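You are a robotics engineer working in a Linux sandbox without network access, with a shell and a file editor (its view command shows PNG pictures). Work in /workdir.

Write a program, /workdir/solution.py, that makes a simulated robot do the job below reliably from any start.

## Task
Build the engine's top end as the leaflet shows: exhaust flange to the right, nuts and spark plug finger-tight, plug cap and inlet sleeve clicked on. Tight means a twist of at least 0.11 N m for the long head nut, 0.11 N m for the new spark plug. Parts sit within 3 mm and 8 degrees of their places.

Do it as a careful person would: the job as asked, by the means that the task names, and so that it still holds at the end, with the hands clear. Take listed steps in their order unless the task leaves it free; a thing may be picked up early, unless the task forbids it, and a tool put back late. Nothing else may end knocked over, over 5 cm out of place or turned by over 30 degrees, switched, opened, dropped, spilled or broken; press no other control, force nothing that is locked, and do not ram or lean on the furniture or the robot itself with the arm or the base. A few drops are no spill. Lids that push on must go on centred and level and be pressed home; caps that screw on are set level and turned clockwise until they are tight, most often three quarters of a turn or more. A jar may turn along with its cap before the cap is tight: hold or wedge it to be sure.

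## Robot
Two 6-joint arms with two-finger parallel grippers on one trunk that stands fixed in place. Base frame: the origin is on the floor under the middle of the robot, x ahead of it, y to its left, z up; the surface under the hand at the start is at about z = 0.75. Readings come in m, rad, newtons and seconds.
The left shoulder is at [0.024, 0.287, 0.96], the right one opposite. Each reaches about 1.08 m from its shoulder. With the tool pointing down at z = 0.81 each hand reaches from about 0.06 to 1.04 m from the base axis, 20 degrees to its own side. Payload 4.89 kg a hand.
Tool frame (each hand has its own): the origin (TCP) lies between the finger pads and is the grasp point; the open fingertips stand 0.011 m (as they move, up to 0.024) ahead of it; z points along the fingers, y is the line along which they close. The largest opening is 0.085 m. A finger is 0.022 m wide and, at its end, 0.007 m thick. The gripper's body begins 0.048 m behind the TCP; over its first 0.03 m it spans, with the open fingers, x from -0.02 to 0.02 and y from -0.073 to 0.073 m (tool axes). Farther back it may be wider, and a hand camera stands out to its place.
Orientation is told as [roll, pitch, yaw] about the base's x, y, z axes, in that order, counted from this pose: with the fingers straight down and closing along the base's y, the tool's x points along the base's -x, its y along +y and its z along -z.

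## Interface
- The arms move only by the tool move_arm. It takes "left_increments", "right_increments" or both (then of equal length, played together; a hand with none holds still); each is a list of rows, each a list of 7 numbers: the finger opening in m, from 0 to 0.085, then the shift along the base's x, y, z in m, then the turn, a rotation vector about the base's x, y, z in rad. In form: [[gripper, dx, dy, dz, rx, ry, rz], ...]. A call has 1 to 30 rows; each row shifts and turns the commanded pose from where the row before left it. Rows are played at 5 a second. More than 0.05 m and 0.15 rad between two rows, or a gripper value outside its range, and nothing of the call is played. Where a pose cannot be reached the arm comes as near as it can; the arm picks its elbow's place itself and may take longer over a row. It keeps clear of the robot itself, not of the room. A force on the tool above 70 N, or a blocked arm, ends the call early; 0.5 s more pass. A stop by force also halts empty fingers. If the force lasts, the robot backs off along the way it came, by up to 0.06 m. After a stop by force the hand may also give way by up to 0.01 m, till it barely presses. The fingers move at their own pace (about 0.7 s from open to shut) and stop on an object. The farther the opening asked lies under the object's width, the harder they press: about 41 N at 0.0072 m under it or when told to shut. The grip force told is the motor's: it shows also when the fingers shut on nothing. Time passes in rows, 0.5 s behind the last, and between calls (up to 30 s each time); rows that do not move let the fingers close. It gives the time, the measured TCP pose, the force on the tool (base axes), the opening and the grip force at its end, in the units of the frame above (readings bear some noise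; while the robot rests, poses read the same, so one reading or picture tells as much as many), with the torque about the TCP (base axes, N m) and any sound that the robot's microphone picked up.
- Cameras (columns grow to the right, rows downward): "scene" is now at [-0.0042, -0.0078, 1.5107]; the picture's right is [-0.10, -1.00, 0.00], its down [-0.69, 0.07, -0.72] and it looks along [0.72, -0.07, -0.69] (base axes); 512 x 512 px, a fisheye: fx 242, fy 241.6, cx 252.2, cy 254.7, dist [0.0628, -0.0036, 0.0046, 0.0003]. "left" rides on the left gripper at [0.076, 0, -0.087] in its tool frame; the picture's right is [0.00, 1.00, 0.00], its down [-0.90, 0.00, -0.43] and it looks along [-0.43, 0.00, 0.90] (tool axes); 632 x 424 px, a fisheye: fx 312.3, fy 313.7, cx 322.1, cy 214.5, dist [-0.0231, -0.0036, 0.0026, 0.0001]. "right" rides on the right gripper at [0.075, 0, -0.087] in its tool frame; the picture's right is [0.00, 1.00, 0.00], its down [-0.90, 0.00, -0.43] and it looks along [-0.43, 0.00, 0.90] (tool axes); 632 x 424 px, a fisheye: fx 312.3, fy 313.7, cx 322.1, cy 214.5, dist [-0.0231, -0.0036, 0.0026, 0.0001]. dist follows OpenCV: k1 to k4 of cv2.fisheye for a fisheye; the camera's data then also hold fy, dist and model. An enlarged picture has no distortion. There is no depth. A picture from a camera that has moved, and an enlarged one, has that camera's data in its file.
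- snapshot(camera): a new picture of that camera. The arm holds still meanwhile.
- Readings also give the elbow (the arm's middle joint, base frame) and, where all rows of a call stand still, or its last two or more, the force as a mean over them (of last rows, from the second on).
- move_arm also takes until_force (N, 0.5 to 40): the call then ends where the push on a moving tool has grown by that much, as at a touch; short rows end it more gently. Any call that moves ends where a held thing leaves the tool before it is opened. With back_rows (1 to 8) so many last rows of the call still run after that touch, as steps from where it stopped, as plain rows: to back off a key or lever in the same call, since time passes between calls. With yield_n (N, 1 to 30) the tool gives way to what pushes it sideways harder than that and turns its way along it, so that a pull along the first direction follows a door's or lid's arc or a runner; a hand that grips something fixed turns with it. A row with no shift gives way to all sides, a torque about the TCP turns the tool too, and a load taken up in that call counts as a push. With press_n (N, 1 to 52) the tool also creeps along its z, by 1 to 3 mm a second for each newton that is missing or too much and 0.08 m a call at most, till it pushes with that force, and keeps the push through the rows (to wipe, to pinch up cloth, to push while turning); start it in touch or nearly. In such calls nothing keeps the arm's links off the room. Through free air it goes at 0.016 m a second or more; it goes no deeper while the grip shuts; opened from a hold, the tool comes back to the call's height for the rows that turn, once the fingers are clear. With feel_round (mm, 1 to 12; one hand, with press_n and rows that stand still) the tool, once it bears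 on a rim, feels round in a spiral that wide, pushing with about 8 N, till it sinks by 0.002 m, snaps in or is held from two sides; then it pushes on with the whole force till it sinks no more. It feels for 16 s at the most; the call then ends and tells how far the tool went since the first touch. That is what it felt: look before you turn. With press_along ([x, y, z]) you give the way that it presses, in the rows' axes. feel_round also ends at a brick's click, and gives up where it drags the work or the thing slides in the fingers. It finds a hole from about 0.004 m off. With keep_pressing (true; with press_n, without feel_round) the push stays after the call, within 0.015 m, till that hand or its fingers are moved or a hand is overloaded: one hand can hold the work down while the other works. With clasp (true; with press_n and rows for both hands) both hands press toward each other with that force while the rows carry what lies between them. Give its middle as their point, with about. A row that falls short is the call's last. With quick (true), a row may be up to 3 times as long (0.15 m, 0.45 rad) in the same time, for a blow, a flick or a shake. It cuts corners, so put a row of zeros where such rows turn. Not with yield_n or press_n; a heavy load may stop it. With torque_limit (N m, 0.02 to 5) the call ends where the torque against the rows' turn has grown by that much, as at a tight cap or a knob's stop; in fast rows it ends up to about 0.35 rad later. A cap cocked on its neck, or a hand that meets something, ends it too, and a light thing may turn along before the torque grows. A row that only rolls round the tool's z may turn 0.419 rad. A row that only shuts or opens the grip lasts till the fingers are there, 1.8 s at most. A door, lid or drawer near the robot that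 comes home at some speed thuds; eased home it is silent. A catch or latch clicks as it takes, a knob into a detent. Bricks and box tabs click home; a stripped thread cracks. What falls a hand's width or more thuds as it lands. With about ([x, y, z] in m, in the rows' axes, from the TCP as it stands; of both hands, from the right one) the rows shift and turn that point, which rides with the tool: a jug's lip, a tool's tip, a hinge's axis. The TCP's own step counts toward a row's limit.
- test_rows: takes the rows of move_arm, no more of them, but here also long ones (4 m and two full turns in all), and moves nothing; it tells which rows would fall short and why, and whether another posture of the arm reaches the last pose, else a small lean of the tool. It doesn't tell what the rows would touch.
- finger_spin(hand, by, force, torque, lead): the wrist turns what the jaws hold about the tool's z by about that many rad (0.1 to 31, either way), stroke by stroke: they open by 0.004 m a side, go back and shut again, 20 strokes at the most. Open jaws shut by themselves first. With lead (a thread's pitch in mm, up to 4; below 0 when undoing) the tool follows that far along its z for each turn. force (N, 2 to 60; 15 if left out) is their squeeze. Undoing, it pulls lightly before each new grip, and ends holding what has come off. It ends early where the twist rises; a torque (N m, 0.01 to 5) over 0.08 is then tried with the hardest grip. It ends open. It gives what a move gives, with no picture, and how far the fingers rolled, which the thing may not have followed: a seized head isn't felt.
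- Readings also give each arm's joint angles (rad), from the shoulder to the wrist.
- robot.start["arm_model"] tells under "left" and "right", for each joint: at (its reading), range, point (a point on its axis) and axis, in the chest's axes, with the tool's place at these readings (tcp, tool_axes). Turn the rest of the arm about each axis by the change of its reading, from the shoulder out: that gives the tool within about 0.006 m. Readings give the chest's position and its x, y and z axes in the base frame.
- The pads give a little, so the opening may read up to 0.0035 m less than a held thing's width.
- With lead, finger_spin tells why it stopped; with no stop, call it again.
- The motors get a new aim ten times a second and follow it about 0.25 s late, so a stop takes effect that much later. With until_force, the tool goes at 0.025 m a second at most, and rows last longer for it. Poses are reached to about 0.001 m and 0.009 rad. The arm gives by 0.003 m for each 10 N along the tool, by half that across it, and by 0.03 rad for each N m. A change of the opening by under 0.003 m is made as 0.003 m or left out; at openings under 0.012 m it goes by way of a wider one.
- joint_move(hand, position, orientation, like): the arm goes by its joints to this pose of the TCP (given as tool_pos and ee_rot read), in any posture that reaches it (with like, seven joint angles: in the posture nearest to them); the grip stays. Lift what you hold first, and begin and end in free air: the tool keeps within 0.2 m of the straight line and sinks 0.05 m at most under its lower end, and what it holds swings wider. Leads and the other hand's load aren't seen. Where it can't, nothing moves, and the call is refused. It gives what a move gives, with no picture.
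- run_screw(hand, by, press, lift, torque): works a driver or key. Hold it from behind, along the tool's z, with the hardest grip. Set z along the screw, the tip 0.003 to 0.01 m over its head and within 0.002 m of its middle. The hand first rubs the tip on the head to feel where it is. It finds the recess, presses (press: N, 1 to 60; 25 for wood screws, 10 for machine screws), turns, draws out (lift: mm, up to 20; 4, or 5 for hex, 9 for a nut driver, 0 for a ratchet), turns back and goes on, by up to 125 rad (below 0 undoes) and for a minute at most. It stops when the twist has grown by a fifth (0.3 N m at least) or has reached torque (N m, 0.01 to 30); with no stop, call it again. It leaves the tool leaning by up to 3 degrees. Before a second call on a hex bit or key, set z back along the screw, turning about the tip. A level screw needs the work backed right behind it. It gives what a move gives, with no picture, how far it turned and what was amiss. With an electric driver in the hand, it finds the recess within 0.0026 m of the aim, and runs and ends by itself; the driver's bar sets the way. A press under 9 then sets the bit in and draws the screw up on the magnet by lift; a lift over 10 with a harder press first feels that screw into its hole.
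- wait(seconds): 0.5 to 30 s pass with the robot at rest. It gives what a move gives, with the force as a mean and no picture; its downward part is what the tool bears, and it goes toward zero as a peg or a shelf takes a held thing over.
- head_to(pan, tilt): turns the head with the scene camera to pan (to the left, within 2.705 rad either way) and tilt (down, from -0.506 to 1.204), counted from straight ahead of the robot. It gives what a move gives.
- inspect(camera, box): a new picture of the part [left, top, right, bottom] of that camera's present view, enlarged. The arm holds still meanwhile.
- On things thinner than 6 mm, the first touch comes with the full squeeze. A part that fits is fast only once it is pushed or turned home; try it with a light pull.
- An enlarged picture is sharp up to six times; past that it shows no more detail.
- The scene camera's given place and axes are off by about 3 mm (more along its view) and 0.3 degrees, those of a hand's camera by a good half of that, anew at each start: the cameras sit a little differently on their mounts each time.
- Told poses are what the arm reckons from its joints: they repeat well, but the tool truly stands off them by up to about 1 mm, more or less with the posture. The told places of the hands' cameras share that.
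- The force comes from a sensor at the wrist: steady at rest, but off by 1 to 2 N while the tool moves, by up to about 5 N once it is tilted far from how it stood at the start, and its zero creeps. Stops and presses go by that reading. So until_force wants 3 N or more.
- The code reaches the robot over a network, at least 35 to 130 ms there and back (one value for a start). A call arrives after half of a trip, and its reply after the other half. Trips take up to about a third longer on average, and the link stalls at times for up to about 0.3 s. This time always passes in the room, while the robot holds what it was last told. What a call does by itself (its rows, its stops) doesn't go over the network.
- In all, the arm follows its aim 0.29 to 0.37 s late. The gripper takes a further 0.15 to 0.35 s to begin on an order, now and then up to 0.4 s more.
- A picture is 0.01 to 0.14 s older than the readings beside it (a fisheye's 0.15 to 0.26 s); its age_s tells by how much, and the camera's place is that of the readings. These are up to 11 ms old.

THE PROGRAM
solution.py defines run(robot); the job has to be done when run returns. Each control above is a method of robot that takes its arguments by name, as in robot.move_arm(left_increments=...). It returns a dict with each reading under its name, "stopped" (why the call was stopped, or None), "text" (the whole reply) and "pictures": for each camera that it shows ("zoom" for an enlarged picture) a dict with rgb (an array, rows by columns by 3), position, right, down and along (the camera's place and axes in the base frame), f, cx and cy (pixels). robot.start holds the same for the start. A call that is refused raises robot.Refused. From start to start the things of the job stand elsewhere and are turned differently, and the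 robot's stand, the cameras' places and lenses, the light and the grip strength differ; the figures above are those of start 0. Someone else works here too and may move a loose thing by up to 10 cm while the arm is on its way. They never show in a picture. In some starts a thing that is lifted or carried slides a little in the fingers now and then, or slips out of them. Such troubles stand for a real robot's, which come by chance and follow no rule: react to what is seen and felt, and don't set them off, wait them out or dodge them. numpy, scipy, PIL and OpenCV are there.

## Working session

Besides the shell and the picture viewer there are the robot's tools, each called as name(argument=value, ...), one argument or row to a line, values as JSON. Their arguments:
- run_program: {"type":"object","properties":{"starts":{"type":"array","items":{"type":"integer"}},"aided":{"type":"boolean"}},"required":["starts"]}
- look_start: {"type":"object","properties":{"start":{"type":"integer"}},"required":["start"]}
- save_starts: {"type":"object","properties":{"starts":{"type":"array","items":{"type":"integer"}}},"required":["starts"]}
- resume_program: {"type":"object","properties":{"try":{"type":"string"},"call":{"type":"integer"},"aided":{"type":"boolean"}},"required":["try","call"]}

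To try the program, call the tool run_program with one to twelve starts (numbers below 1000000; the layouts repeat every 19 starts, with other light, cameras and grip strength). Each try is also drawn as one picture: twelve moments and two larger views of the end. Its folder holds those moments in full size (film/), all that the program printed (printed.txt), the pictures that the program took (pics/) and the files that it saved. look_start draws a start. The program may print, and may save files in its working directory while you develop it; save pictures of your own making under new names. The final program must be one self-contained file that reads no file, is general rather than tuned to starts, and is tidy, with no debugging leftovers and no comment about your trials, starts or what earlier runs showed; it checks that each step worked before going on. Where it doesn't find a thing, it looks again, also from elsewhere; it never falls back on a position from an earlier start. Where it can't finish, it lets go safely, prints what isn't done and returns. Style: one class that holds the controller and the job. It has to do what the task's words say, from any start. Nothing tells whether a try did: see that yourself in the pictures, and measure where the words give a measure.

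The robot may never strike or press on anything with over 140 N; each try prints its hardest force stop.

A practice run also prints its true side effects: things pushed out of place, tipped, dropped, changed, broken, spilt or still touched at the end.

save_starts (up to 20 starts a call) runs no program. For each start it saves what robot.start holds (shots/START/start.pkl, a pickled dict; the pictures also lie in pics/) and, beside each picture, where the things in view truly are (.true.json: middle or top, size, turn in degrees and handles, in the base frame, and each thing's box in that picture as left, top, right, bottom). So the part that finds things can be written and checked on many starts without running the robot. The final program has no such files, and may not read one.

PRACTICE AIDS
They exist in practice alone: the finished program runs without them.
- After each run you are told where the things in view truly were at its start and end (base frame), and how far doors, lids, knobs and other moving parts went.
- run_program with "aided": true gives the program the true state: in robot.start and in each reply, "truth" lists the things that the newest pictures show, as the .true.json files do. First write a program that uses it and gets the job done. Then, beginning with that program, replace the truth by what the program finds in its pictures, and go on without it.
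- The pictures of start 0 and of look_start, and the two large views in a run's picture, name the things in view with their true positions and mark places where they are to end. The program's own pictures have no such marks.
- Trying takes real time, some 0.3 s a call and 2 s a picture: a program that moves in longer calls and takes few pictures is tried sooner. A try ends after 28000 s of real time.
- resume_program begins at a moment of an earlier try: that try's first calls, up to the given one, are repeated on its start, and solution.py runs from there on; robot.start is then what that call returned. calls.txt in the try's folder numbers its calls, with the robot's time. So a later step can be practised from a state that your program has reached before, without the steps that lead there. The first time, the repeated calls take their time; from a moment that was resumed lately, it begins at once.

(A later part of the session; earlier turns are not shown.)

```bash
cd /workdir && cat dev/xbase.py && cat dev/full.py && cat dev/p6.py dev/p7.py dev/t.py
```

```text
sys.path.insert(0,'/workdir')
import traceback
_fit_part=fit_part
LOG=SimpleNamespace(n=0,tag='')
def fit_part(sort,pose,views,spread,axes=np.eye(3),screens=()):
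    p,q=_fit_part(sort,pose,views,spread,axes,screens); v=views[-1]; LOG.n+=1
    name=f"{LOG.n:03d}_{sort.name.split()[-1]}_{sys._getframe(1).f_code.co_name}"
    if sys._getframe(1).f_code.co_name!='fit_in_seat' or q>.25: print(f"    fit {name} q {q:.2f} d {np.round(axes.T@(middle_of(sort,p)-middle_of(sort,pose))*1000,1)} t {np.round(np.degrees(axes.T@turn_between(pose[:3,:3],p[:3,:3])),1)}")
    if sys._getframe(1).f_code.co_name=='fit_in_seat' and q<.25: return p,q
    if not hasattr(v,'name'): v.name=name; dumpview(v,name)
    pickle.dump(dict(view=v.name,views=[getattr(w,'name',None) for w in views],kind=sort.name,start=pose,end=p,spread=spread,axes=axes,screens=list(screens),q=q),open(name+'.fit','wb'))
    return p,q
class Spy:
    def __init__(s,robot): s._r=robot; s.start=robot.start; s.Refused=robot.Refused; s.n=0
    def __getattr__(s,name):
        f=getattr(s._r,name)
        def g(**k):
            s.n+=1; r=f(**k)
            if name=='finger_spin': s.owner.reading=r; s.owner.say(k['hand'],'spin')
            return r
        return g
BY={k.name:k for k in KINDS}
class X(TopEndBuilder):
    def __init__(s,robot,state=None):
        robot=Spy(robot); robot.owner=s
        if not state: return super().__init__(robot)
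        st=pickle.load(open(state,'rb')); robot.n=st.pop('calls'); s.__dict__.update(st); s.robot=robot; s.reading=robot.start; s.mishaps=[]
        for p in s.loose+s.fitted+[a.held for a in s.arms.values() if a.held]: p.kind=BY[p.kind]
        for p in s.loose: p.pattern=None if p.pattern is None else PART_LOOKS[p.pattern]
    def save(s,name):
        st={k:v for k,v in s.__dict__.items() if k not in('robot','reading','mishaps')}; st['calls']=s.robot.n
        cp=lambda p:SimpleNamespace(**{**vars(p),'kind':p.kind.name})
        st['loose']=[cp(p) for p in s.loose]; st['fitted']=[cp(p) for p in s.fitted]
        for p in st['loose']: p.views=[]; p.pattern=None if p.pattern is None else [q is p.pattern for q in PART_LOOKS].index(True)
        st['arms']={h:SimpleNamespace(**{**vars(a),'held':a.held and cp(a.held)}) for h,a in s.arms.items()}
        pickle.dump(st,open(name+'.state','wb')); print('STATE',name,'call',s.robot.n,'clock',s.reading['clock'])
    def mm(s,p): return np.round((np.asarray(p)-s.engine[:3,3])*1000,1)
    def say(s,hand,what):
        r=s.reading; t=s.tool(hand); a=s.arms[hand]
        txt=' | '.join(l.split(';')[0] for l in r.get('text','').split('\n') if not l.startswith(('left','right','clock','chest','head'))).replace('the force on the tool changed by as much as was asked','FORCE')
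        part=f" part {s.mm((t@a.held.grip)[:3,3])}" if a.held else ''
        print(f"{r['clock']:6.1f} #{s.robot.n} {hand[0]} {what}: tcp {s.mm(t[:3,3])}{part} F {np.round(s.force(hand),1)} gap {s.gap(hand)*1000:.1f}/{r[hand+'_finger_force']} {txt}")
    def play(s,hand,poses,**o):
        r=super().play(hand,poses,**o)
        if o or r or 'sound' in s.reading['text']: s.say(hand,' '.join(f'{k}={v}' for k,v in o.items() if k!='press_along'))
        return r
    def set_jaws(s,hand,o): super().set_jaws(hand,o); s.say(hand,f'jaws {o*1000:.1f}')
    def settle(s,hand,g): super().settle(hand,g); s.say(hand,f'settled {np.round((s.tool(hand)-g)[:3,3]*1000,1)}')
    def shot(s,hand,point,radius,name):
        v=s.look(hand,np.array(point),radius); LOG.n+=1; dumpview(v,f'{LOG.n:03d}_{name}'); return v
    def travel(s,hand,goal):
        try: super().travel(hand,goal)
        except Setback as e:
            if 'no clear' in str(e): print('TRAVEL FAIL',why(s,hand,s.arms[hand].aim),'->',why(s,hand,goal))
            raise
    def take_stock(s,view,centre,reach,sought=(),lenience=1.0):
        old=list(s.loose); super().take_stock(view,centre,reach,sought,lenience); LOG.n+=1
        dumpview(view,f'{LOG.n:03d}_stock',aim=centre,engine=s.engine,sheet=s.sheet)
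        mid=lambda p:middle_of(p.kind,p.pose)
        d=lambda p:f"{p.kind.name.split()[-1]}{'L'*is_lying(p.pose)}{s.mm(mid(p))[:2].round().astype(int).tolist()}{p.score:.1f}"
        new=lambda A,B:[d(p) for p in A if not any(q.kind is p.kind and np.linalg.norm(mid(p)-mid(q))<.006 for q in B)]
        print(f"    stock {LOG.n:03d} at {s.mm(centre)[:2].round()} +",*new(s.loose,old),'-',*new(old,s.loose))
    def pick(s,m):
        print(f"  pick {m.part.kind.name} {m.hand} at {s.mm(middle_of(m.part.kind,m.start))} lean {np.degrees(angle_between((m.start@m.grip.tool)[:3,2],-UP)):.0f} w {m.grip.width*1000:.0f}/{m.opening*1000:.0f} cost {m.cost:.1f} ->",'seat' if m.fits else (s.mm(m.goal[:3,3]),'L'*is_lying(m.goal)))
        super().pick(m)
    def find_in_seat(s,hand,seat):
        f=super().find_in_seat(hand,seat)
        print('  SEAT',seat.kind.name,None if f is None else (np.round((f-seat.pose)[:3,3]*1000,1),round(np.degrees(angle_between(f[:3,2],UP)),1))); return f
    def install(s,seat):
        s.save(f'n{len(s.fitted)}'); print('=====',len(s.fitted),seat.kind.name); super().install(seat)
    def calibrate(s,hand):
        q=super().calibrate(hand); print('cal',hand,round(q,2),s.arms[hand].engine[:3,3]); return q
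def run(robot):
    X(robot).build()
# carrying routes from saved states: p6.py RUN...
from p4 import *
for run in sys.argv[1:]:
    out=[]
    for n in (0,1,2,3,4,5,6,8,9,14,15,16):
        try: b=load(run,n)
        except FileNotFoundError: continue
        seat=LEAFLET[n]; m=b.next_move(b.parts_of(seat.kind),seat)
        if m is None: out.append(f'{n}:none'); continue
        if not m.fits:
            b.loose=[p for p in b.loose if p is not m.part]; part=SimpleNamespace(kind=seat.kind,pose=m.goal); b.loose.append(part); m=b.next_move([part],seat)
            if not m.fits: continue
        hand=m.hand; arm=b.arms[hand]; b.loose=[p for p in b.loose if p is not m.part]
        arm.aim=shifted(m.start@m.grip.tool,.028*UP); arm.opening=m.grip.width; arm.held=SimpleNamespace(kind=seat.kind,grip=inverse(m.grip.tool))
        goal=shifted(m.goal,-seat.let_go*UP)
        hover=b.pulled_in(hand,b.holding_at(hand,goal,seat.entry+HOVER),0.004)
        asides=[shifted(hover,0.01*UP+way*heading(yaw_of(hover)+side)) for way,side in ((-0.07,0),(-0.085,0.9),(-0.085,-0.9),(-0.1,1.6),(-0.1,-1.6)) if is_large(seat.kind)]
        asides=[p for p in asides if b.room(hand,p,b.obstacles(),load=load_balls(arm.held))>0.012]
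        t0=time.time(); stops=b.route(hand,asides[0] if asides else hover)
        if stops is None: out.append(f'{n}:NOROUTE'); continue
        P=[((p@arm.held.grip)[:3,3]-b.engine[:3,3])*1000 for p in [arm.aim,*stops]]
        out.append(f'{n}:'+'>'.join(f'{p[0]:.0f},{p[1]:.0f},{p[2]:.0f}' for p in P)+f'  {time.time()-t0:.1f}s')
    print(run,*out,sep='\n   ')
from p4 import *
run=sys.argv[1]; n=int(sys.argv[2])
b=load(run,n); seat=LEAFLET[n]
F=pickle.load(open(f'/workdir/runs/{run}/056_gasket_measure.fit','rb'))
for p in b.parts_of(seat.kind): p.pose=F['end']
m=b.next_move(b.parts_of(seat.kind),seat)
hand=m.hand; arm=b.arms[hand]; b.loose=[p for p in b.loose if p is not m.part]
arm.aim=shifted(m.start@m.grip.tool,.028*UP); arm.opening=m.grip.width; arm.held=SimpleNamespace(kind=seat.kind,grip=inverse(m.grip.tool))
goal=shifted(m.goal,-seat.let_go*UP)
hover=b.pulled_in(hand,b.holding_at(hand,goal,seat.entry+HOVER),0.004)
asides=[shifted(hover,0.01*UP+way*heading(yaw_of(hover)+side)) for way,side in ((-0.07,0),(-0.085,0.9),(-0.085,-0.9),(-0.1,1.6),(-0.1,-1.6)) if is_large(seat.kind)]
asides=[p for p in asides if b.room(hand,p,b.obstacles(),load=load_balls(arm.held))>0.012]
stops=b.route(hand,asides[0] if asides else hover)
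E=b.engine[:3,3]
print('sheet',(b.sheet[:3,3]*1000).round(),np.degrees(yaw_of(b.sheet)))
k=0
for a,c in zip([arm.aim,*stops],stops):
    for p in b.path(hand,a,c,0.03):
        k+=1
        print(k,((p[:3,3]-E)*1000).round(),((p@arm.held.grip)[:3,3]-E).round(3)*1000,round(np.degrees(yaw_of(p))),round(b.roll(hand,p),2),why(b,hand,p))
import sys,pickle,glob,json,os,time
sys.path.insert(0,'/workdir/dev'); sys.path.insert(0,'/workdir')
from mont import mont
exec(compile(''.join(open(f).read() for f in sorted(glob.glob('/workdir/src/*.py'))),'/tmp/core_t.py','exec'))
open('/tmp/core_t.py','w').write(''.join(open(f).read() for f in sorted(glob.glob('/workdir/src/*.py'))))
np.set_printoptions(precision=4,suppress=True,linewidth=170)
exec(open('/workdir/dev/show.py').read())
```

```bash
cd /workdir && cat src/e1_station.py src/e2_survey.py src/f_plan.py
```

```text
    # ------------------------------------------------------------ the bench and the engine

    def obstacles(self, but=None):
        """Everything that a hand has to keep clear of, as boxes; the first is the bench."""
        parts = [part for part in self.loose + self.fitted if part is not getattr(but, "was", but)]
        return [*self.fixtures, *solids(ENGINE, self.engine), *[b for part in parts for b in solids(part.kind, part.pose)]]

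    def inside_edge(self, points):
        """How far points lie behind the bench's front edge."""
        return carry(inverse(self.engine), points)[..., 0] - BENCH[0][0] * MM

    def overviews(self):
        """The head camera's whole picture, then an enlarged one of the bench, which is exposed for the bench alone."""
        view = make_view(self.robot.snapshot(camera="scene")["pictures"]["scene"])
        yield view
        corners = np.clip(project(view, [(x, y, BENCH_HEIGHT) for x in (0.58, 1.35) for y in (-0.42, 0.36)]), 0, len(view.image) - 1)
        yield make_view(self.robot.inspect(camera="scene", box=[int(v) for v in (*corners.min(0), *corners.max(0))])["pictures"]["zoom"])

    def find_station(self):
        """Find the engine and the leaflet with the head's camera, and map the workplace round them."""
        for pan, tilt in [(None, None), (0, 0.75), (0.3, 0.75), (-0.3, 0.75), (0, 0.55)]:
            if pan is not None:
                for hand in HANDS:
                    self.glide(hand, self.parking(hand))
                self.robot.head_to(pan=pan, tilt=tilt)
            for view in self.overviews():
                engines = matches(plan_of(view, np.array([0.8, 0, BENCH_HEIGHT]), 0.6, 4 * MM), ENGINE_LOOK, 0.4, 4)
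                if not engines or engines[0][0] < 0.27:
                    continue
                engine = engines[0][1]
                sheets = matches(plan_of(view, carry(engine, [0.22, 0, 0]), 0.6, 4 * MM), SHEET_LOOK, 0.22, 4)
                if sheets and sheets[0][0] > 0.18:
                    self.sheet = shifted(sheets[0][1], -engine[:3, 3])
                    return self.move_map(engine)
        raise Unfinished("the engine and its leaflet are not in sight")

    def move_map(self, engine):
        self.engine = engine
        self.fixtures = [box(engine, *corners) for corners in [BENCH, *HOLDERS, *WALLS]] + solids(SHEET, shifted(self.sheet, engine[:3, 3]))

    def vantage(self, hand, roll):
        """A tool pose over the engine with this turn of the wrist, drawn back until it is clear."""
        for back in np.arange(0, 0.1, 0.01):
            pose = self.pulled_in(hand, self.rolled(hand, carry(self.engine, [-back, 0, 0.225]), -UP, roll))
            if self.room(hand, pose, self.obstacles()) > 0.025:
                break
        return pose

    def calibrate(self, hand):
        """Measure the engine and the mount of the hand's camera together.

        Views of the engine at several turns of the wrist give the camera's tilt, and a view of
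        the fingers gives its place.
        """
        arm = self.arms[hand]
        self.take_over(hand)
        arm.opening = 0.055
        views = []
        for roll in (-2.1, 0, 2.1):
            self.travel(hand, self.vantage(hand, roll))
            views.append(self.look(hand, carry(self.engine, [-0.01, 0, 0.09]), 0.125))
        fingers = self.look(hand, self.tool(hand)[:3, 3], 0.048)
        strips = placed(fingers.tool, finger_edges(self.gap(hand)))
        found = matches(plan_of(views[1], self.engine[:3, 3], 0.2, 1.5 * MM), ENGINE_LOOK, 0.03, 1)
        engine, correction = found[0][1] if found else self.engine, frame()
        for reaches in ((8, 5, 3, 2), (3, 3, 2, 1.5, 1, 0.7, 0.5, 0.5)):
            rough = reaches[0] > 3
            seen = [seen_edges(ENGINE, engine, view) for view in views]
            seen = [edges[edges[:, 2] < 5 * MM] if rough else edges for edges in seen]

            def changed(values):
                return correction @ frame(values[:3], turn(values[3:6])), nudged(engine, values[6:12], np.eye(3), engine[:3, 3])

            def scene(values):
                mount, pose = changed(values)
                pairs = [(view, placed(shifted(pose, offset), edges))
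                         for view, edges, offset in zip(views, seen, values[12:].reshape(-1, 3))]
                return [(remounted(view, mount), edges) for view, edges in pairs + [(fingers, strips)] * (not rough)]

            spread = [0.002] * 3 + [0.005] * 3 + [0.005] * 3 + [0.001, 0.001, 0.01] + [1e-6 if rough else 0.001] * 3 * len(views)
            values, quality = fit_edges(scene, spread, reaches, sweep=False)
            correction, engine = changed(values)
        arm.correction = arm.correction @ correction
        arm.engine = upright(carry(engine, [0, 0, 0.12]) - 0.12 * UP, yaw_of(engine))
        return quality

    # ------------------------------------------------------------ keeping track of the loose parts

    def parts_of(self, sort):
        return [part for part in self.loose if part.kind is sort]

    def still_loose(self, sort):
        return sort.count - sum(part.kind is sort for part in self.fitted)

    def rested(self, pattern, pose, eye):
        """A sighted pose, raised along the line of sight onto what lies under it; None if it cannot be there."""
        middle = middle_of(pattern.kind, pose)
        under = (middle * [1, 1, 0] + (self.engine[2, 3] + MM) * UP)[None]
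        if pattern.holder:
            return pose if box_distances(under, [box(self.engine, *pattern.holder)])[0, 0] < 2 * MM else None
        bases = self.fixtures + solids(ENGINE, self.engine)
        on_rack = is_large(pattern.kind) and box_distances(under, [box(self.engine, *GASKET_RACK)])[0, 0] < 2 * MM
        if box_distances(under - 2 * MM * UP, bases[:1])[0, 0] > 0 or (on_rack and pattern.kind.height < 5 * MM):
            return None
        level = max([b[0][2] + b[2][2] - self.engine[2, 3] for b, gap in zip(bases, box_distances(under, bases)[0]) if gap < 0], default=0)
        return shifted(pose, (eye - middle) * level / (eye - middle)[2]) if level < 5 * MM else None

    def screens(self, view, large):
        """The boxes that may hide a large or a small part in a picture."""
        parts = self.fitted + [part for part in self.loose if is_large(part.kind) and not large]
        return (self.fixtures[1 + len(HOLDERS):] + solids(ENGINE, self.engine)[1:] + view.fingers
                + [b for part in parts for b in solids(part.kind, part.pose)])

    def take_stock(self, view, centre, reach, sought=(), lenience=1.0):
        """Bring the list of loose parts up to date with a picture. The kinds sought may lie any way."""
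        eye, centre = view.pose[:3, 3], np.array([*centre[:2], self.engine[2, 3]])
        for large in (True, False):
            screens, seen = self.screens(view, large), []
            plan = plan_of(view, centre, reach + (0.08 if large else 0.04), (2 if large else 0.8) * MM)
            blank_out(plan, screens)

            def in_plain_sight(part, margin):
                middle = middle_of(part.kind, part.pose)
                rim = middle + ring(margin * part.kind.radius, count=8)[:, :3]
                return (is_large(part.kind) == large and abs(middle - centre)[:2].max() < reach + 0.01 * (1 - margin)
                        and in_picture(view, rim).all() and not hidden(rim, eye, screens).any())

            for pattern in PART_LOOKS:
                sort = pattern.kind
                wanted = pattern.usual or sort in sought or any(part.pattern is pattern for part in self.loose)
                if not wanted or not self.still_loose(sort) or is_large(sort) != large:
                    continue
                for score, pose in matches(plan, pattern, reach, self.still_loose(sort) + 1):
                    part = sighting(sort, self.rested(pattern, pose, eye), eye, pattern, score / pattern.fair)
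                    if part.score > (lenience if sort in sought else 1) and part.pose is not None and in_plain_sight(part, 0.5):
                        seen.append(part)
            self.loose = distinct(seen + [part for part in self.loose if not in_plain_sight(part, 1.3)])

    def hands_for(self, point):
        """The hands, the one on the point's side first."""
        return HANDS if point[1] > 0.04 else HANDS[::-1]

    def survey(self, sought, near, effort):
        """Look over the bench, beginning near a point, until all parts of the kinds sought are known.

        With more effort the views come from other sides and fainter matches count.
        """
        aims = carry(self.engine, [(x - 0.02 * effort, y + 0.05 * (effort % 2), 0) for x in (-0.08, 0.1 + 0.04 * effort)
                                   for y in (0.33, 0.17, -0.06, -0.26, -0.46)]).tolist()
        aims += [[*near[:2], self.engine[2, 3]]] * (len(sought) == 1)
        while aims and any(sum(part.score > 1 for part in self.parts_of(sort)) < self.still_loose(sort) for sort in sought):
            aims.sort(key=lambda aim: np.linalg.norm(np.subtract(aim, near)) + 0.2 * ((aim[1] > 0.04) != (near[1] > 0.04)))
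            near = np.array(aims.pop(0))
            for hand in self.hands_for(near):
                self.arms[hand].opening = WIDE_OPEN
                view = self.look_from_above(hand, near, 0.17, 0.35, 0.22, np.pi + [0, 0, 1.3, -1.3][effort % 4])
                if view is not None:
                    self.take_stock(view, near, 0.14, sought if effort else (), 0.75 if effort > 1 else 1)
                    break

    # ------------------------------------------------------------ choosing hand and grip

    def station_cost(self, hand, tool, opening, rise, boxes):
        """How awkward it is to work at a tool pose and come to it from rise above; inf if it cannot be done."""
        raised = shifted(tool, rise * UP)
        if self.room(hand, tool, boxes[:1], opening) < -MM or self.room(hand, raised, boxes, opening) < 2 * MM:
            return np.inf
        room = self.room(hand, tool, boxes[1:], opening)
        if room < -0.5 * MM:
            return np.inf
        spare = min(self.spare_reach(hand, tool), self.spare_reach(hand, raised))
        return (0.5 * np.exp(-room / (6 * MM)) + 0.6 * np.exp(-spare / 0.015)
                + 0.03 * abs(self.roll(hand, tool)) + 0.5 * max(abs(self.roll(hand, tool)) - 2.5, 0))

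    def picks(self, part):
        """The ways to take hold of a part."""
        sort, boxes, found = part.kind, self.obstacles(but=part), []
        for hand, grip in itertools.product(HANDS, sort.grips if is_upright(part.pose) else sort.side_grips):
            rises = [(pose, self.headroom(pose @ grip.tool, grip.width)) for pose in likenesses(sort, part.pose)]
            grasps = [(pose, shifted(pose @ grip.tool, rise * UP), rise / sort.spare) for pose, rise in rises if rise < sort.spare]
            for play in (PICK_PLAY, PICK_PLAY / 2):
                costs = [(self.station_cost(hand, grasp, grip.width + play, 0.03, boxes) + 2 * shallow
                          + 2 * max(angle_between(grasp[:3, 2], -UP) - 0.6, 0), pose, grasp) for pose, grasp, shallow in grasps]
                cost, start, grasp = min(costs, key=lambda pick: pick[0], default=(np.inf, None, None))
                if cost < np.inf and self.room(hand, grasp, boxes[1:], grip.width) > -0.5 * MM:
                    cost += grip.cost + 0.3 * (play < PICK_PLAY) + 0.3 * (self.arms[hand].base[1] * (start - self.engine)[1, 3] < 0)
                    cost += sum(0.3 * (move.grip is grip and move.hand == hand) + 0.3 * np.allclose(move.part.pose, part.pose, atol=0.05)
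                                for move in self.mishaps)
                    found.append(SimpleNamespace(cost=cost, part=part, hand=hand, grip=grip, start=start, opening=grip.width + play))
                    break
        return found

    def moves(self, picks, goals, rise):
        """The ways to bring a part, taken in one of these ways, to one of the goal poses; the easiest first."""
        boxes, found = self.obstacles(but=picks[0].part) if picks else [], []
        for pick, goal in itertools.product(picks, goals):
            cost = self.station_cost(pick.hand, goal @ pick.grip.tool, pick.grip.width + RELEASE_PLAY, rise, boxes)
            if cost < np.inf:
                found.append(SimpleNamespace(**{**vars(pick), "cost": pick.cost + cost}, goal=goal, fits=False))
        return sorted(found, key=lambda move: move.cost)

    def headroom(self, tool, width):
        """How much a grasp has to be raised to keep the fingertips off the bench and the boards on it."""
        tips = carry(inverse(self.engine) @ tool, [[x, side * (width / 2 + out), tip_reach(width)] for x in np.linspace(-0.011, 0.011, 5)
                                                   for side in (-1, 1) for out in (0, PICK_PLAY / 2 + 7 * MM)])
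        low, high = np.array(BOARDS).transpose(1, 0, 2) * MM
        over = ((tips[:, None] > low - MM) & (tips[:, None] < high + MM))[..., :2].all(-1)
        return max(((over * high[:, 2]).max(1) + 0.3 * MM - tips[:, 2]).max(), 0)

    def fitting_move(self, part, seat):
        """The easiest way to take a part straight to its seat, or None. At full stretch a nut may lean a little."""
        picks = self.picks(part) if is_upright(part.pose) else []
        for lean in (0, 0.02, 0.04)[:1 + 2 * (seat.finish == "screw")]:
            place = shifted(self.engine @ seat.pose, seat.let_go * UP)
            goals = [frame(place[:3, 3], turn([0, -lean, 0]) @ pose[:3, :3]) for pose in likenesses(part.kind, place)]
            for move in self.moves(picks, goals, seat.entry - seat.let_go + 6 * MM):
                move.fits = True
                return move
        return None

    def free_spots(self, part):
        """Places on the bench with room round them and well inside its edge, the handiest first."""
        spots = carry(self.engine, [(x, y, 0) for x in np.arange(-0.15, 0.13, 0.02) for y in np.arange(-0.46, 0.26, 0.02)])
        inside = self.inside_edge(spots) - part.kind.high[0]
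        room = box_distances(spots + 2 * MM * UP, self.obstacles(but=part)[1:]).min(1) - part.kind.high[0] * 1.3
        way = sum(np.linalg.norm(spots - pose[:3, 3], axis=1) for pose in (part.pose, self.engine))
        order = np.argsort(0.5 * way + 0.3 * inside - 5 * np.minimum(room, 0.045) - 4 * np.minimum(inside, 0.07))
        chosen = []
        for spot in spots[order][(room[order] > 0.012) & (inside[order] > 0.01)]:
            if all(np.linalg.norm(spot - other) > 0.05 for other in chosen):
                chosen.append(spot)
        return chosen[:14]

    def staging_move(self, part, seat, lay=True):
        """A way to set a part down so that it can be taken to its seat from there, or None."""
        sort, picks, yaws = part.kind, self.picks(part), degrees(0, 360, 15)
        spots = self.free_spots(part) if picks else []
        for spot in spots:
            for move in self.moves(picks, [upright(spot, yaw) for yaw in yaws], 0.03)[:1 + 20 * (sort.period > 2)]:
                if self.fitting_move(SimpleNamespace(kind=sort, pose=move.goal, was=getattr(part, "was", part)), seat):
                    return move
        for spot in spots[:5] if lay and not is_upright(part.pose) else []:
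            goals = [lying(spot + sort.lies_at * UP - heading(yaw) * sort.height / 2, yaw) for yaw in yaws[::2]]
            for move in self.moves(picks, goals, 0.03)[:3]:
                if self.staging_move(SimpleNamespace(kind=sort, pose=move.goal, was=part), seat, False):
                    return move
        return None

    def next_move(self, parts, seat):
        """The best next move with one of these parts on the way to a seat, or None."""
        direct = [move for move in (self.fitting_move(part, seat) for part in parts) if move]
        if direct:
            return min(direct, key=lambda move: move.cost)
        parts = sorted(parts, key=lambda part: min([pick.cost for pick in self.picks(part)], default=np.inf))
        for lay, part in itertools.product((False, True), parts):
            move = self.staging_move(part, seat, lay)
            if move:
                return move
        return None

    def clearing_move(self, parts):
        """A move that takes away a close neighbour of one of these parts, or None."""
        gaps = [(box_distances(middle_of(part.kind, part.pose)[None], solids(other.kind, other.pose)).min() - part.kind.radius, other)
                for part in parts for other in self.loose if other.kind is not part.kind and other.kind.height > 5 * MM]
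        for gap, other in sorted(gaps, key=lambda pair: pair[0])[:3]:
            move = gap < 0.035 and self.staging_move(other, seat_for(other.kind))
            if move:
                return move
        return None
```

```bash
cd /workdir && cat src/g_handle.py && cat dev/p4.py
```

```text
    # ------------------------------------------------------------ picking up and setting down

    def look_at(self, hand, sort, pose):
        return self.look(hand, middle_of(sort, pose), max(1.25 * sort.radius, 0.025))

    def measure(self, sort, pose, views, slack):
        """Where a part rests, from close pictures, and how well that suits them."""
        if is_lying(pose):
            sway = 0.07 * (sort is PLUG)
            return fit_part(sort, pose, views, [0.4 * MM, slack, slack, 0.04, sway, sway], pose[:3, :3])
        twist = 0.04 * bool(sort.period)
        level = fit_part(sort, pose, views, [slack, slack, 0.5 * MM, 0, 0, twist])
        if (sort is WASHER or is_large(sort)) and (level[1] < GOOD_FIT or pose[2, 2] < 0.99):
            tilted = fit_part(sort, level[0], views, [slack, slack, 2.5 * MM, 0.1, 0.1, twist])
            if tilted[1] > level[1] + 0.15 * (pose[2, 2] >= 0.99):
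                return tilted
        return level

    def make_out(self, sort, pose, view):
        """Like measure, for a part that has only been sighted: it may lie another way round, or lean."""
        fits = [self.measure(sort, way, [view], 1.2 * MM) for way in mistakable(sort, pose)]
        best = max(fits, key=lambda fit: fit[1])
        for way in leanings(sort, pose, view.pose[:3, 3]) if is_large(sort) and best[1] < GOOD_FIT else []:
            fit = fit_part(sort, way, [view], [2.5 * MM, 2.5 * MM, 3 * MM, 0.07, 0.07, 0.05])
            if fit[1] > max(best[1] + 0.05, GOOD_FIT):
                best = fit
            if best[1] > GOOD_FIT + 0.12:
                break
        return best

    def revisit(self, hand, part, side=None):
        """Look again at a part and its neighbours. Gives the part as it is now, or None if it is not there."""
        sort, middle = part.kind, middle_of(part.kind, part.pose)
        self.arms[hand].opening = WIDE_OPEN
        view = self.look_from_above(hand, middle, 0.16, 0.27 + sort.height / 2, 0.15, side)
        if view is None:
            return part
        self.take_stock(view, middle, 0.12, [sort], 0.75)
        again = [other for other in self.parts_of(sort) if np.linalg.norm(middle_of(sort, other.pose) - middle) < 0.012]
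        part = again[0] if again else part
        part.views = [self.look_at(hand, sort, part.pose)]
        pose, quality = self.make_out(sort, part.pose, part.views[0])
        self.loose = [other for other in self.loose if other is not part]
        if quality < (GOOD_FIT + 0.1 if not again else SEATED_FIT if part.score < 1 else 0):
            return None
        self.loose.append(part)
        if quality >= FAIR_FIT:
            part.pose = pose
        if sort is BARREL:
            part.pose, margin = flange_side(part.pose, part.views[0])
            if margin < 0.2:
                raise Setback("the exhaust flange cannot be made out")
        return part

    def pick(self, move):
        hand, grip, sort, pose = move.hand, move.grip, move.part.kind, move.start
        arm = self.arms[hand]
        self.take_over(hand)
        arm.opening = move.opening
        self.travel(hand, self.hover_over(pose @ grip.tool, sort, pose))
        view = self.look_at(hand, sort, pose)
        if sort is PLUG:
            pose, _ = self.measure(sort, pose, [*move.part.views, view], 1.5 * MM)
        pose, quality = self.measure(sort, pose, [view], 1.2 * MM)
        if quality < FAIR_FIT:
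            raise Setback(f"the {sort.name} is not as it was seen")
        grasp = shifted(pose @ grip.tool, self.headroom(pose @ grip.tool, grip.width) * UP)
        flat = sort.height < 5 * MM and lowest_tip(grasp) > pose[2, 3] - MM
        self.glide(hand, self.hover_over(grasp, sort, pose, 3 * MM), pace=0.015)
        touched = self.feel(hand, (grasp - arm.aim)[:3, 3] - 4 * MM * flat * UP, 6, (1.5 if flat else 4) * MM)
        if touched and (self.tool(hand) - grasp)[2, 3] > 2 * MM:
            raise Setback(f"a finger came down on something beside the {sort.name}")
        if touched and not flat:
            self.glide(hand, shifted(arm.aim, 0.9 * MM * UP))
        else:
            self.play(hand, [arm.aim] * 2)
        self.take_hold(hand, sort, pose, grip)
        self.loose = [part for part in self.loose if part is not move.part]
        self.glide(hand, shifted(arm.aim, 0.028 * UP), pace=0.012)
        self.check_grip(hand)

    def take_hold(self, hand, sort, pose, grip):
        self.arms[hand].span = grip.width
        self.set_jaws(hand, grip.width - sort.squeeze)
        if not (self.is_squeezing(hand) and -8 * MM < self.gap(hand) - grip.width < 4 * MM):
            raise Setback(f"the fingers did not close on the {sort.name}")
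        self.arms[hand].held = SimpleNamespace(kind=sort, home=pose, width=self.gap(hand), grip=inverse(self.tool(hand)) @ pose)

    def hover_over(self, grasp, sort, pose, margin=0.012):
        """The grasp pose, raised until the fingertips clear the part's top by a margin."""
        top = max(middle[2] + abs(axes[2]) @ half for middle, axes, half, _ in solids(sort, pose))
        way = pose[:3, 2] / pose[2, 2] if is_large(sort) else UP
        return shifted(grasp, (top + margin - lowest_tip(grasp)) * way)

    def is_holding(self, hand):
        arm = self.arms[hand]
        return arm.held is not None and self.is_squeezing(hand) and self.gap(hand) > arm.held.width - 2.6 * MM

    def check_grip(self, hand, in_seat=False):
        """Measure how the held part sits in the fingers, allowing for more slip only if less does not explain it.

        A sleeve that is squashed out of round cannot be measured, and a part in its seat may be too much hidden.
        """
        held = self.arms[hand].held
        if not self.is_holding(hand):
            raise Setback(f"the {held.kind.name} has left the fingers")
        if held.kind is SLEEVE and self.gap(hand) < self.arms[hand].span - 2 * MM:
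            return
        view = self.look_at(hand, held.kind, self.tool(hand) @ held.grip)
        spread = np.array([0.6, 0.7, 0.6, 30, 30, 10] if is_large(held.kind) else [0.6, 0.4, 0.6, 4, 20, 4]) * MM
        fits = []
        for looser in (1, 3, 8):
            slip = np.power(looser, [1, 0.5, 1, 0.5, 1, 1]) * spread
            pose, quality = fit_part(held.kind, view.tool @ held.grip, [view], slip, view.tool[:3, :3])
            fits.append((quality - 0.06 * len(fits), pose))
            if quality > GOOD_FIT:
                break
        quality, pose = max(fits, key=lambda fit: fit[0])
        if quality >= FAIR_FIT:
            held.grip = inverse(view.tool) @ pose
        elif not in_seat:
            raise Setback(f"the {held.kind.name} cannot be made out in the fingers")

    def holding_at(self, hand, pose, rise=0.0):
        """The tool pose that holds the part rise above a pose."""
        return shifted(pose, rise * UP) @ inverse(self.arms[hand].held.grip)

    def height_over(self, hand, pose):
        """How high the held part is above a pose."""
        return (self.tool(hand) @ self.arms[hand].held.grip - pose)[2, 3]

    def release(self, hand, play=RELEASE_PLAY):
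        arm = self.arms[hand]
        self.set_jaws(hand, max(self.gap(hand), arm.span - 2 * MM) + play)
        arm.held, arm.span = None, 0.0

    def withdraw(self, hand, also=(), berth=9 * MM):
        """Raise the hand until it is clear of all that stands on the bench, and of the boxes given."""
        arm, boxes = self.arms[hand], [b for b in [*self.obstacles(), *also] if b[2][2] < 0.5]
        for rise in np.arange(0, 0.16, 0.004):
            pose = self.pulled_in(hand, shifted(arm.aim, rise * UP), 0.003)
            if self.room(hand, pose, boxes) > berth:
                break
        self.glide(hand, pose, pace=0.015)

    def set_down(self, hand, pose, blind=False):
        """Set the held part down in a pose and let go. Blind, it is not looked at and felt down from higher up."""
        arm = self.arms[hand]
        sort, margin = arm.held.kind, 0.022 if blind else 5 * MM
        self.travel(hand, self.holding_at(hand, pose, 0.028), WIDE_BERTH if blind else BERTH)
        if not blind:
            self.check_grip(hand)
        self.glide(hand, self.holding_at(hand, pose, margin), pace=0.012)
        if self.feel(hand, -(margin + 8 * MM) * UP, 3, 1 * MM):
            self.glide(hand, shifted(arm.aim, 0.8 * MM * UP))
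        elif not blind:
            raise Setback(f"the {sort.name} met no support")
        self.release(hand)
        self.loose.append(sighting(sort, pose, pose[:3, 3] + UP))
        self.glide(hand, self.hover_over(arm.aim, sort, pose), pace=0.015)

    def choose(self, seat):
        """The next move towards a seat. While there is none, look again, each time with more effort."""
        sort = seat.kind
        for effort in range(5):
            move = self.next_move(self.parts_of(sort), seat) or (effort > 1 and self.clearing_move(self.parts_of(sort)))
            if move:
                return move
            for part in self.parts_of(sort):
                self.revisit(self.hands_for(part.pose[:3, 3])[0], part, np.pi + effort)
            if effort < 4:
                self.survey([sort], self.last_seen, effort)
        raise Unfinished(f"no {sort.name} can be {'taken' if self.parts_of(sort) else 'found'}")

    def fetch(self, seat):
        """Find a part for a seat, stand it up or shift it as needed, and take it. Gives the last move."""
        for _ in range(10):
            move = self.choose(seat)
            self.last_seen = move.part.pose[:3, 3]
            self.mishaps.append(move)
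            part = self.revisit(move.hand, move.part, yaw_of(move.start @ move.grip.tool))
            self.mishaps.pop()
            move = part and (self.next_move([part], seat) if part.kind is seat.kind else self.staging_move(part, seat_for(part.kind)))
            if move is None:
                continue
            self.mishaps.append(move)
            self.pick(move)
            if move.fits:
                return move
            self.set_down(move.hand, move.goal)
            self.mishaps.pop()
        raise Setback(f"the {seat.kind.name} has not come to stand ready")
# planner check from a saved state: p4.py RUN N
from p1 import *
def load(run,n):
    st=pickle.load(open(f'/workdir/runs/{run}/n{n}.state','rb')); s=int(run.split('start')[1])%19
    b=TopEndBuilder(Mock(s)); b.sheet=st['sheet']; b.move_map(st['engine'])
    b.loose=[SimpleNamespace(kind=byname[p.kind],pose=p.pose) for p in st['loose']]
    b.fitted=[SimpleNamespace(kind=byname[p.kind],pose=p.pose) for p in st['fitted']]
    return b
if __name__=='__main__':
    b=load(sys.argv[1],int(sys.argv[2])); seat=LEAFLET[int(sys.argv[2])]
    for part in b.parts_of(seat.kind):
        print(np.round((part.pose[:3,3]-b.engine[:3,3])*1000),part.pose[:3,2])
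        sort=part.kind
        for g in (sort.grips if is_upright(part.pose) else sort.side_grips):
            t=part.pose@g.tool; h=b.headroom(t,g.width); t=shifted(t,h*UP)
            print(round(g.width*1000),round(g.cost,2),round(h*1000,1),why(b,'right',t,g.width+.0045,b.obstacles(but=part)[1:]),round(b.room('right',t,b.obstacles()[:1],g.width)*1000,1))
        print(len(b.picks(part))); t0=time.time(); m=b.next_move([part],seat); print(m and desc(b,m),time.time()-t0)
```

```bash
cd /workdir && cat src/h_fit.py
```

```text
    # ------------------------------------------------------------ fitting

    def built_up(self, but=None):
        """The fitted parts that are tall enough to hide something, as boxes."""
        return [b for part in self.fitted if part.kind is not but and part.kind.height > 0.01 for b in solids(part.kind, part.pose)]

    def engine_in(self, view, hand, guide, screens=()):
        """The engine's frame, shifted to where a picture shows the guide: the engine or a part on it."""
        engine = self.arms[hand].engine
        start = engine if guide is ENGINE else engine @ inverse(self.engine) @ next(part.pose for part in self.fitted if part.kind is guide)
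        pose, quality = fit_part(guide, start, [view], [0.7 * MM, 0.7 * MM, 0.2 * MM, 0, 0, 0.001 if guide is ENGINE else 0.02],
                                 screens=[*screens, *self.built_up(but=guide)])
        return shifted(engine, (pose - start)[:3, 3] * [1, 1, 0]) if quality >= FAIR_FIT else engine

    def line_up(self, hand, seat, goal):
        """Hold the part just over the way into its seat. Gives the seat as this hand finds it."""
        arm, sort = self.arms[hand], seat.kind
        hover = self.pulled_in(hand, self.holding_at(hand, arm.engine @ goal, seat.entry + HOVER), 0.004)
        asides = [shifted(hover, 0.01 * UP + way * heading(yaw_of(hover) + side))
                  for way, side in ((-0.07, 0), (-0.085, 0.9), (-0.085, -0.9), (-0.1, 1.6), (-0.1, -1.6)) if is_large(sort)]
        asides = [pose for pose in asides if self.room(hand, pose, self.obstacles()) > 0.012]
        self.travel(hand, asides[0] if asides else hover)
        view = self.look(hand, carry(arm.engine @ goal, [0, 0, seat.entry]), 0.06 if is_large(sort) else 0.045)
        pose = self.engine_in(view, hand, seat.guide, solids(sort, view.tool @ arm.held.grip)) @ goal
        if asides:
            self.travel(hand, hover)
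        self.check_grip(hand)
        ready = self.holding_at(hand, pose, seat.entry + 2.5 * MM)
        if -1 < self.room(hand, ready, self.obstacles(), arm.opening) < -1.5 * MM or angle_between(ready[:3, 2], hover[:3, 2]) > 0.35:
            raise Setback(f"the {sort.name} sits askew in the fingers")
        self.settle(hand, ready)
        return pose

    def lower(self, hand, seat, pose):
        """Take the held part down into its seat, feeling round wherever it catches. Tells whether it went."""
        arm, height, slack = self.arms[hand], seat.free, (3 if is_large(seat.kind) else 1.5) * MM
        for _ in range(4):
            before = self.height_over(hand, pose)
            self.feel(hand, (height - before - seat.beyond) * UP, 5, 3 * MM if before - height > 0.012 else 1.5 * MM)
            if self.height_over(hand, pose) < height + slack:
                return True
            self.play(hand, [arm.aim] * 3, press_n=8, feel_round=3, press_along=[0, 0, -1])
            if self.height_over(hand, pose) < height + slack:
                return True
            if self.height_over(hand, pose) > before - 4 * MM:
                return False
        return False

    def insert(self, hand, seat, goal):
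        """Bring the held part into its seat as far as it goes freely. Gives the seat as this hand finds it."""
        height = seat.free
        for _ in range(3):
            pose = self.line_up(hand, seat, goal)
            if self.lower(hand, seat, pose):
                if seat.let_go and self.height_over(hand, pose) < height - 1.5 * MM:
                    self.feel(hand, (height - self.height_over(hand, pose)) * UP, 4)
                self.check_grip(hand, in_seat=True)
                if self.height_over(hand, pose) < height + 3 * MM:
                    return pose
            self.glide(hand, shifted(self.arms[hand].aim, (seat.entry + 6 * MM - self.height_over(hand, pose)) * UP), pace=0.012)
            self.check_grip(hand)
        raise Setback(f"the {seat.kind.name} does not go in")

    def screw_down(self, hand, seat, pose, grip):
        """Spin the part in the fingers until it is finger-tight. Tells whether it is."""
        arm, sort = self.arms[hand], seat.kind
        for _ in range(7):
            self.reading = self.robot.finger_spin(hand=hand, by=31, lead=THREAD_PITCH, torque=FINGER_TIGHT)
            arm.aim, arm.opening, arm.held = self.tool(hand), self.gap(hand), None
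            if self.reading["stopped"]:
                twists = re.findall(r"([0-9.]+) N m", self.reading["stopped"])
                return "rose to the torque" in self.reading["stopped"] or any(float(twist) >= TIGHT_ENOUGH for twist in twists)
            expected = upright((arm.aim @ inverse(grip.tool))[:3, 3], yaw_of(arm.aim @ inverse(grip.tool)))
            seen, quality = fit_part(sort, expected, [self.look_at(hand, sort, expected)], [0.5 * MM, 0.5 * MM, 2.5 * MM, 0, 0, 0.3])
            sunk = min((expected - seen)[2, 3], (expected - pose)[2, 3])
            if quality >= FAIR_FIT and sunk > MM:
                self.glide(hand, shifted(arm.aim, -sunk * UP))
        return False

    def finish(self, hand, seat, pose, grip):
        """Screw the part down if its step asks for that, let go and draw back. Tells whether it is fast."""
        self.delivered = True
        if seat.finish == "screw":
            fast = self.screw_down(hand, seat, pose, grip)
        else:
            fast = seat.finish == "set"
            self.release(hand, 0.02 if seat.kind is FOOT_GASKET else RELEASE_PLAY)
        self.withdraw(hand, solids(seat.kind, shifted(pose, (seat.entry if seat.finish != "set" else 0) * UP)))
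        return fast

    def fit_in_seat(self, hand, seat, view):
        """The pose, in the engine's frame, of a part in or over its seat that suits a picture best, and how well."""
        sort = seat.kind
        engine = self.engine_in(view, hand, seat.guide, solids(sort, self.engine @ seat.pose))
        screens = [] if sort.height > 0.02 or seat.pose[2, 3] > 0.1 else solids(ENGINE, engine)[6:]
        play = 1.2 * MM if is_large(sort) else 0.6 * MM
        fits = []
        for rise in [0, *np.arange(4 * MM, seat.entry + 4 * MM, 6 * MM)]:
            spread = [play, play, 2.2 * MM if rise else 0.7 * MM, 0.02, 0.02, 0.3 * (seat.finish == "screw") + 0.01]
            pose, quality = fit_part(sort, shifted(engine @ seat.pose, rise * UP), [view], spread, screens=screens)
            if sort is BARREL:
                turned, margin = flange_side(pose, view)
                pose = turned if margin > 0.15 else pose
            if sort.hue:
                quality *= min(hue_share(sort, pose, engine, view) / 0.8, 1)
            fits.append((inverse(engine) @ pose, quality - 0.1 * (rise > 0) - 0.1 * (rise > max(seat.let_go, 0.014))))
            if quality > GOOD_FIT + 0.1:
                break
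        return max(fits, key=lambda fit: fit[1])

    def find_in_seat(self, hand, seat):
        """Look at a seat, from further sides if in doubt. Gives the pose of the part in or over it, or None."""
        sort, place, fits = seat.kind, seat.pose[:3, 3], []
        outward = np.arctan2(place[1], place[0]) if place[:2].any() else np.pi
        self.arms[hand].opening = WIDE_OPEN
        for side in (0, 0.8, -0.8):
            self.fitted.append(SimpleNamespace(kind=sort, pose=shifted(self.engine @ seat.pose, 0.012 * UP)))
            try:
                view = self.look_from_above(hand, carry(self.engine @ seat.pose, [0, 0, sort.height]), 0.075, 0.21, 0.45, outward + side)
            finally:
                self.fitted.pop()
            fits += [] if view is None else [self.fit_in_seat(hand, seat, view)]
            if fits and fits[-1][1] > GOOD_FIT:
                break
        pose, quality = max(fits, key=lambda fit: fit[1], default=(None, 0))
        return pose if quality > SEATED_FIT else None

    def touch(self, seat, place, rise, near):
        """Bring the fingertips down on a part that is at most rise above a place. Gives the hand that did."""
        boxes = self.obstacles()
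        ways = [(self.station_cost(hand, pose @ poke.tool, poke.width, rise, boxes) + poke.cost
                 + 30 * np.linalg.norm((pose @ poke.tool - near)[:2, 3]), hand, poke, pose @ poke.tool)
                for hand in HANDS for pose in likenesses(seat.kind, self.engine @ place) for poke in seat.kind.pokes]
        cost, hand, poke, tool = min(ways, key=lambda way: way[0])
        if cost == np.inf:
            raise Setback(f"the {seat.kind.name} cannot be pressed down")
        self.take_over(hand)
        self.arms[hand].opening = poke.width
        self.travel(hand, shifted(self.arms[hand].engine @ inverse(self.engine) @ tool, (rise + 0.012) * UP))
        self.feel(hand, -(rise + 0.017) * UP, 4, 2.5 * MM)
        return hand

    def press_down(self, seat, near):
        """Press one side of a gasket that hangs on the studs down. Gives the place pressed."""
        hand = self.touch(seat, seat.pose, seat.let_go, near)
        pressed = self.tool(hand)
        self.withdraw(hand)
        return pressed

    def click_on(self, seat, found):
        """Press a part harder and harder until it is heard to snap home. Tells whether it was."""
        hand = self.touch(seat, seat.pose, (found - seat.pose)[2, 3] + 3 * MM, self.engine @ seat.pose)
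        arm = self.arms[hand]
        for force in (15, 28, 40, 52):
            self.play(hand, [arm.aim] * 5, press_n=force, press_along=[0, 0, -1])
            if self.snapped:
                break
        self.play(hand, [arm.aim] * 3, press_n=1, press_along=[0, 0, -1])
        self.withdraw(hand, solids(seat.kind, self.engine @ found))
        return self.snapped

    def rework(self, seat, found):
        """Take hold again of a part that is not home yet and finish it. Tells whether it is then fast."""
        part = sighting(seat.kind, self.engine @ found, None)
        move = self.fitting_move(part, seat)
        if move is None:
            raise Setback(f"the {seat.kind.name} cannot be taken hold of again")
        hand, arm = move.hand, self.arms[move.hand]
        pose = arm.engine @ inverse(self.engine) @ move.start
        self.take_over(hand)
        arm.opening = move.opening
        self.travel(hand, self.hover_over(pose @ move.grip.tool, seat.kind, pose))
        if self.feel(hand, (pose @ move.grip.tool - arm.aim)[:3, 3], 6, 4 * MM):
            raise Setback(f"a finger came down on something beside the {seat.kind.name}")
        self.take_hold(hand, seat.kind, pose, move.grip)
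        home = shifted(pose, (seat.pose - found)[2, 3] * UP)
        if seat.finish == "set":
            self.lower(hand, seat, home)
        return self.finish(hand, seat, home, move.grip)

    # ------------------------------------------------------------ the job

    def recover(self, seat):
        """After a setback: put back what is still held, get both hands empty and clear, and look for what has fallen."""
        fallen = []
        for hand in HANDS:
            arm = self.arms[hand]
            if self.is_parked(hand):
                continue
            self.play(hand, [arm.aim] * 2)
            if arm.held is not None and not self.is_holding(hand):
                self.last_seen = (self.tool(hand) @ arm.held.grip)[:3, 3]
                self.delivered |= np.linalg.norm((self.last_seen - (self.engine @ seat.pose)[:3, 3])[:2]) < 5 * MM
                fallen.append(arm.held.kind)
            if self.is_holding(hand) and not self.delivered:
                try:
                    self.withdraw(hand)
                    self.set_down(hand, arm.held.home, blind=True)
                    continue
                except Setback as trouble:
                    print(f"While putting it back: {trouble}.")
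                    if self.is_holding(hand):
                        self.feel(hand, (self.engine - arm.aim)[2, 3] * UP, 4, 4 * MM)
            self.release(hand)
            self.withdraw(hand)
        if fallen and not self.delivered:
            self.survey(fallen, self.last_seen, 1)

    def install(self, seat):
        """Carry out one step of the leaflet and see that it worked."""
        self.mishaps, self.delivered = [], False
        hand, fast, side, presses, upset = HANDS[0], False, self.engine, 0, False
        for _ in range(ATTEMPTS):
            try:
                if upset:
                    self.recover(seat)
                    upset = False
                if not self.delivered:
                    move = self.fetch(seat)
                    hand, side = move.hand, move.goal @ move.grip.tool
                    fast, presses, self.snapped = False, 0, False
                    goal = shifted(inverse(self.engine) @ move.goal, -seat.let_go * UP)
                    fast = self.finish(hand, seat, self.insert(hand, seat, goal), move.grip)
                found = self.find_in_seat(hand, seat)
                if found is not None and is_home(seat, found) and (fast or seat.finish == "set" or presses > 1):
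                    self.fitted.append(SimpleNamespace(kind=seat.kind, pose=self.engine @ upright(seat.pose[:3, 3], yaw_of(found))))
                    return
                if seat.kind is FOOT_GASKET:
                    side = self.engine @ upright((0, 0, 0), np.pi / 2) @ inverse(self.engine) @ self.press_down(seat, side)
                elif found is not None and seat.finish == "click":
                    fast, presses = self.click_on(seat, found), presses + 1
                elif found is not None:
                    fast = self.rework(seat, found)
                else:
                    self.delivered, self.last_seen = False, self.engine[:3, 3]
                    raise Setback(f"the {seat.kind.name} is not in its place")
            except (Setback, self.robot.Refused) as trouble:
                print(f"Trying again: {trouble}.")
                upset = True
        raise Unfinished(f"the {seat.kind.name} could not be fitted")

    def prepare(self):
        self.find_station()
        for hand in HANDS:
            if not any(self.calibrate(hand) > GOOD_FIT for _ in range(3)):
                raise Unfinished(f"the {hand} camera cannot make out the engine")
            self.move_map(self.arms[hand].engine)
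        self.last_seen = carry(self.engine, [-0.08, -0.46, 0])
        for effort in range(2):
            self.survey(KINDS, self.last_seen, effort)

    def stand_down(self):
        """End with both hands empty and clear of the work."""
        for attempt in range(3):
            try:
                if attempt or any(arm.held is not None for arm in self.arms.values()):
                    self.recover(LEAFLET[min(len(self.fitted), len(LEAFLET) - 1)])
                for hand in HANDS:
                    self.park(hand)
                return
            except (Setback, self.robot.Refused) as trouble:
                print(f"While drawing back: {trouble}.")

    def build(self):
        try:
            self.prepare()
            for seat in LEAFLET:
                self.install(seat)
        except (Setback, Unfinished, self.robot.Refused) as trouble:
            print(f"Stopped: {trouble}.")
        if self.engine is not None:
            self.stand_down()
        left = [seat.kind.name for seat in LEAFLET[len(self.fitted):]]
        print("Not done: " + ", ".join(left) + "." if left else "The top end is built.")


def run(robot):
    TopEndBuilder(robot).build()
```

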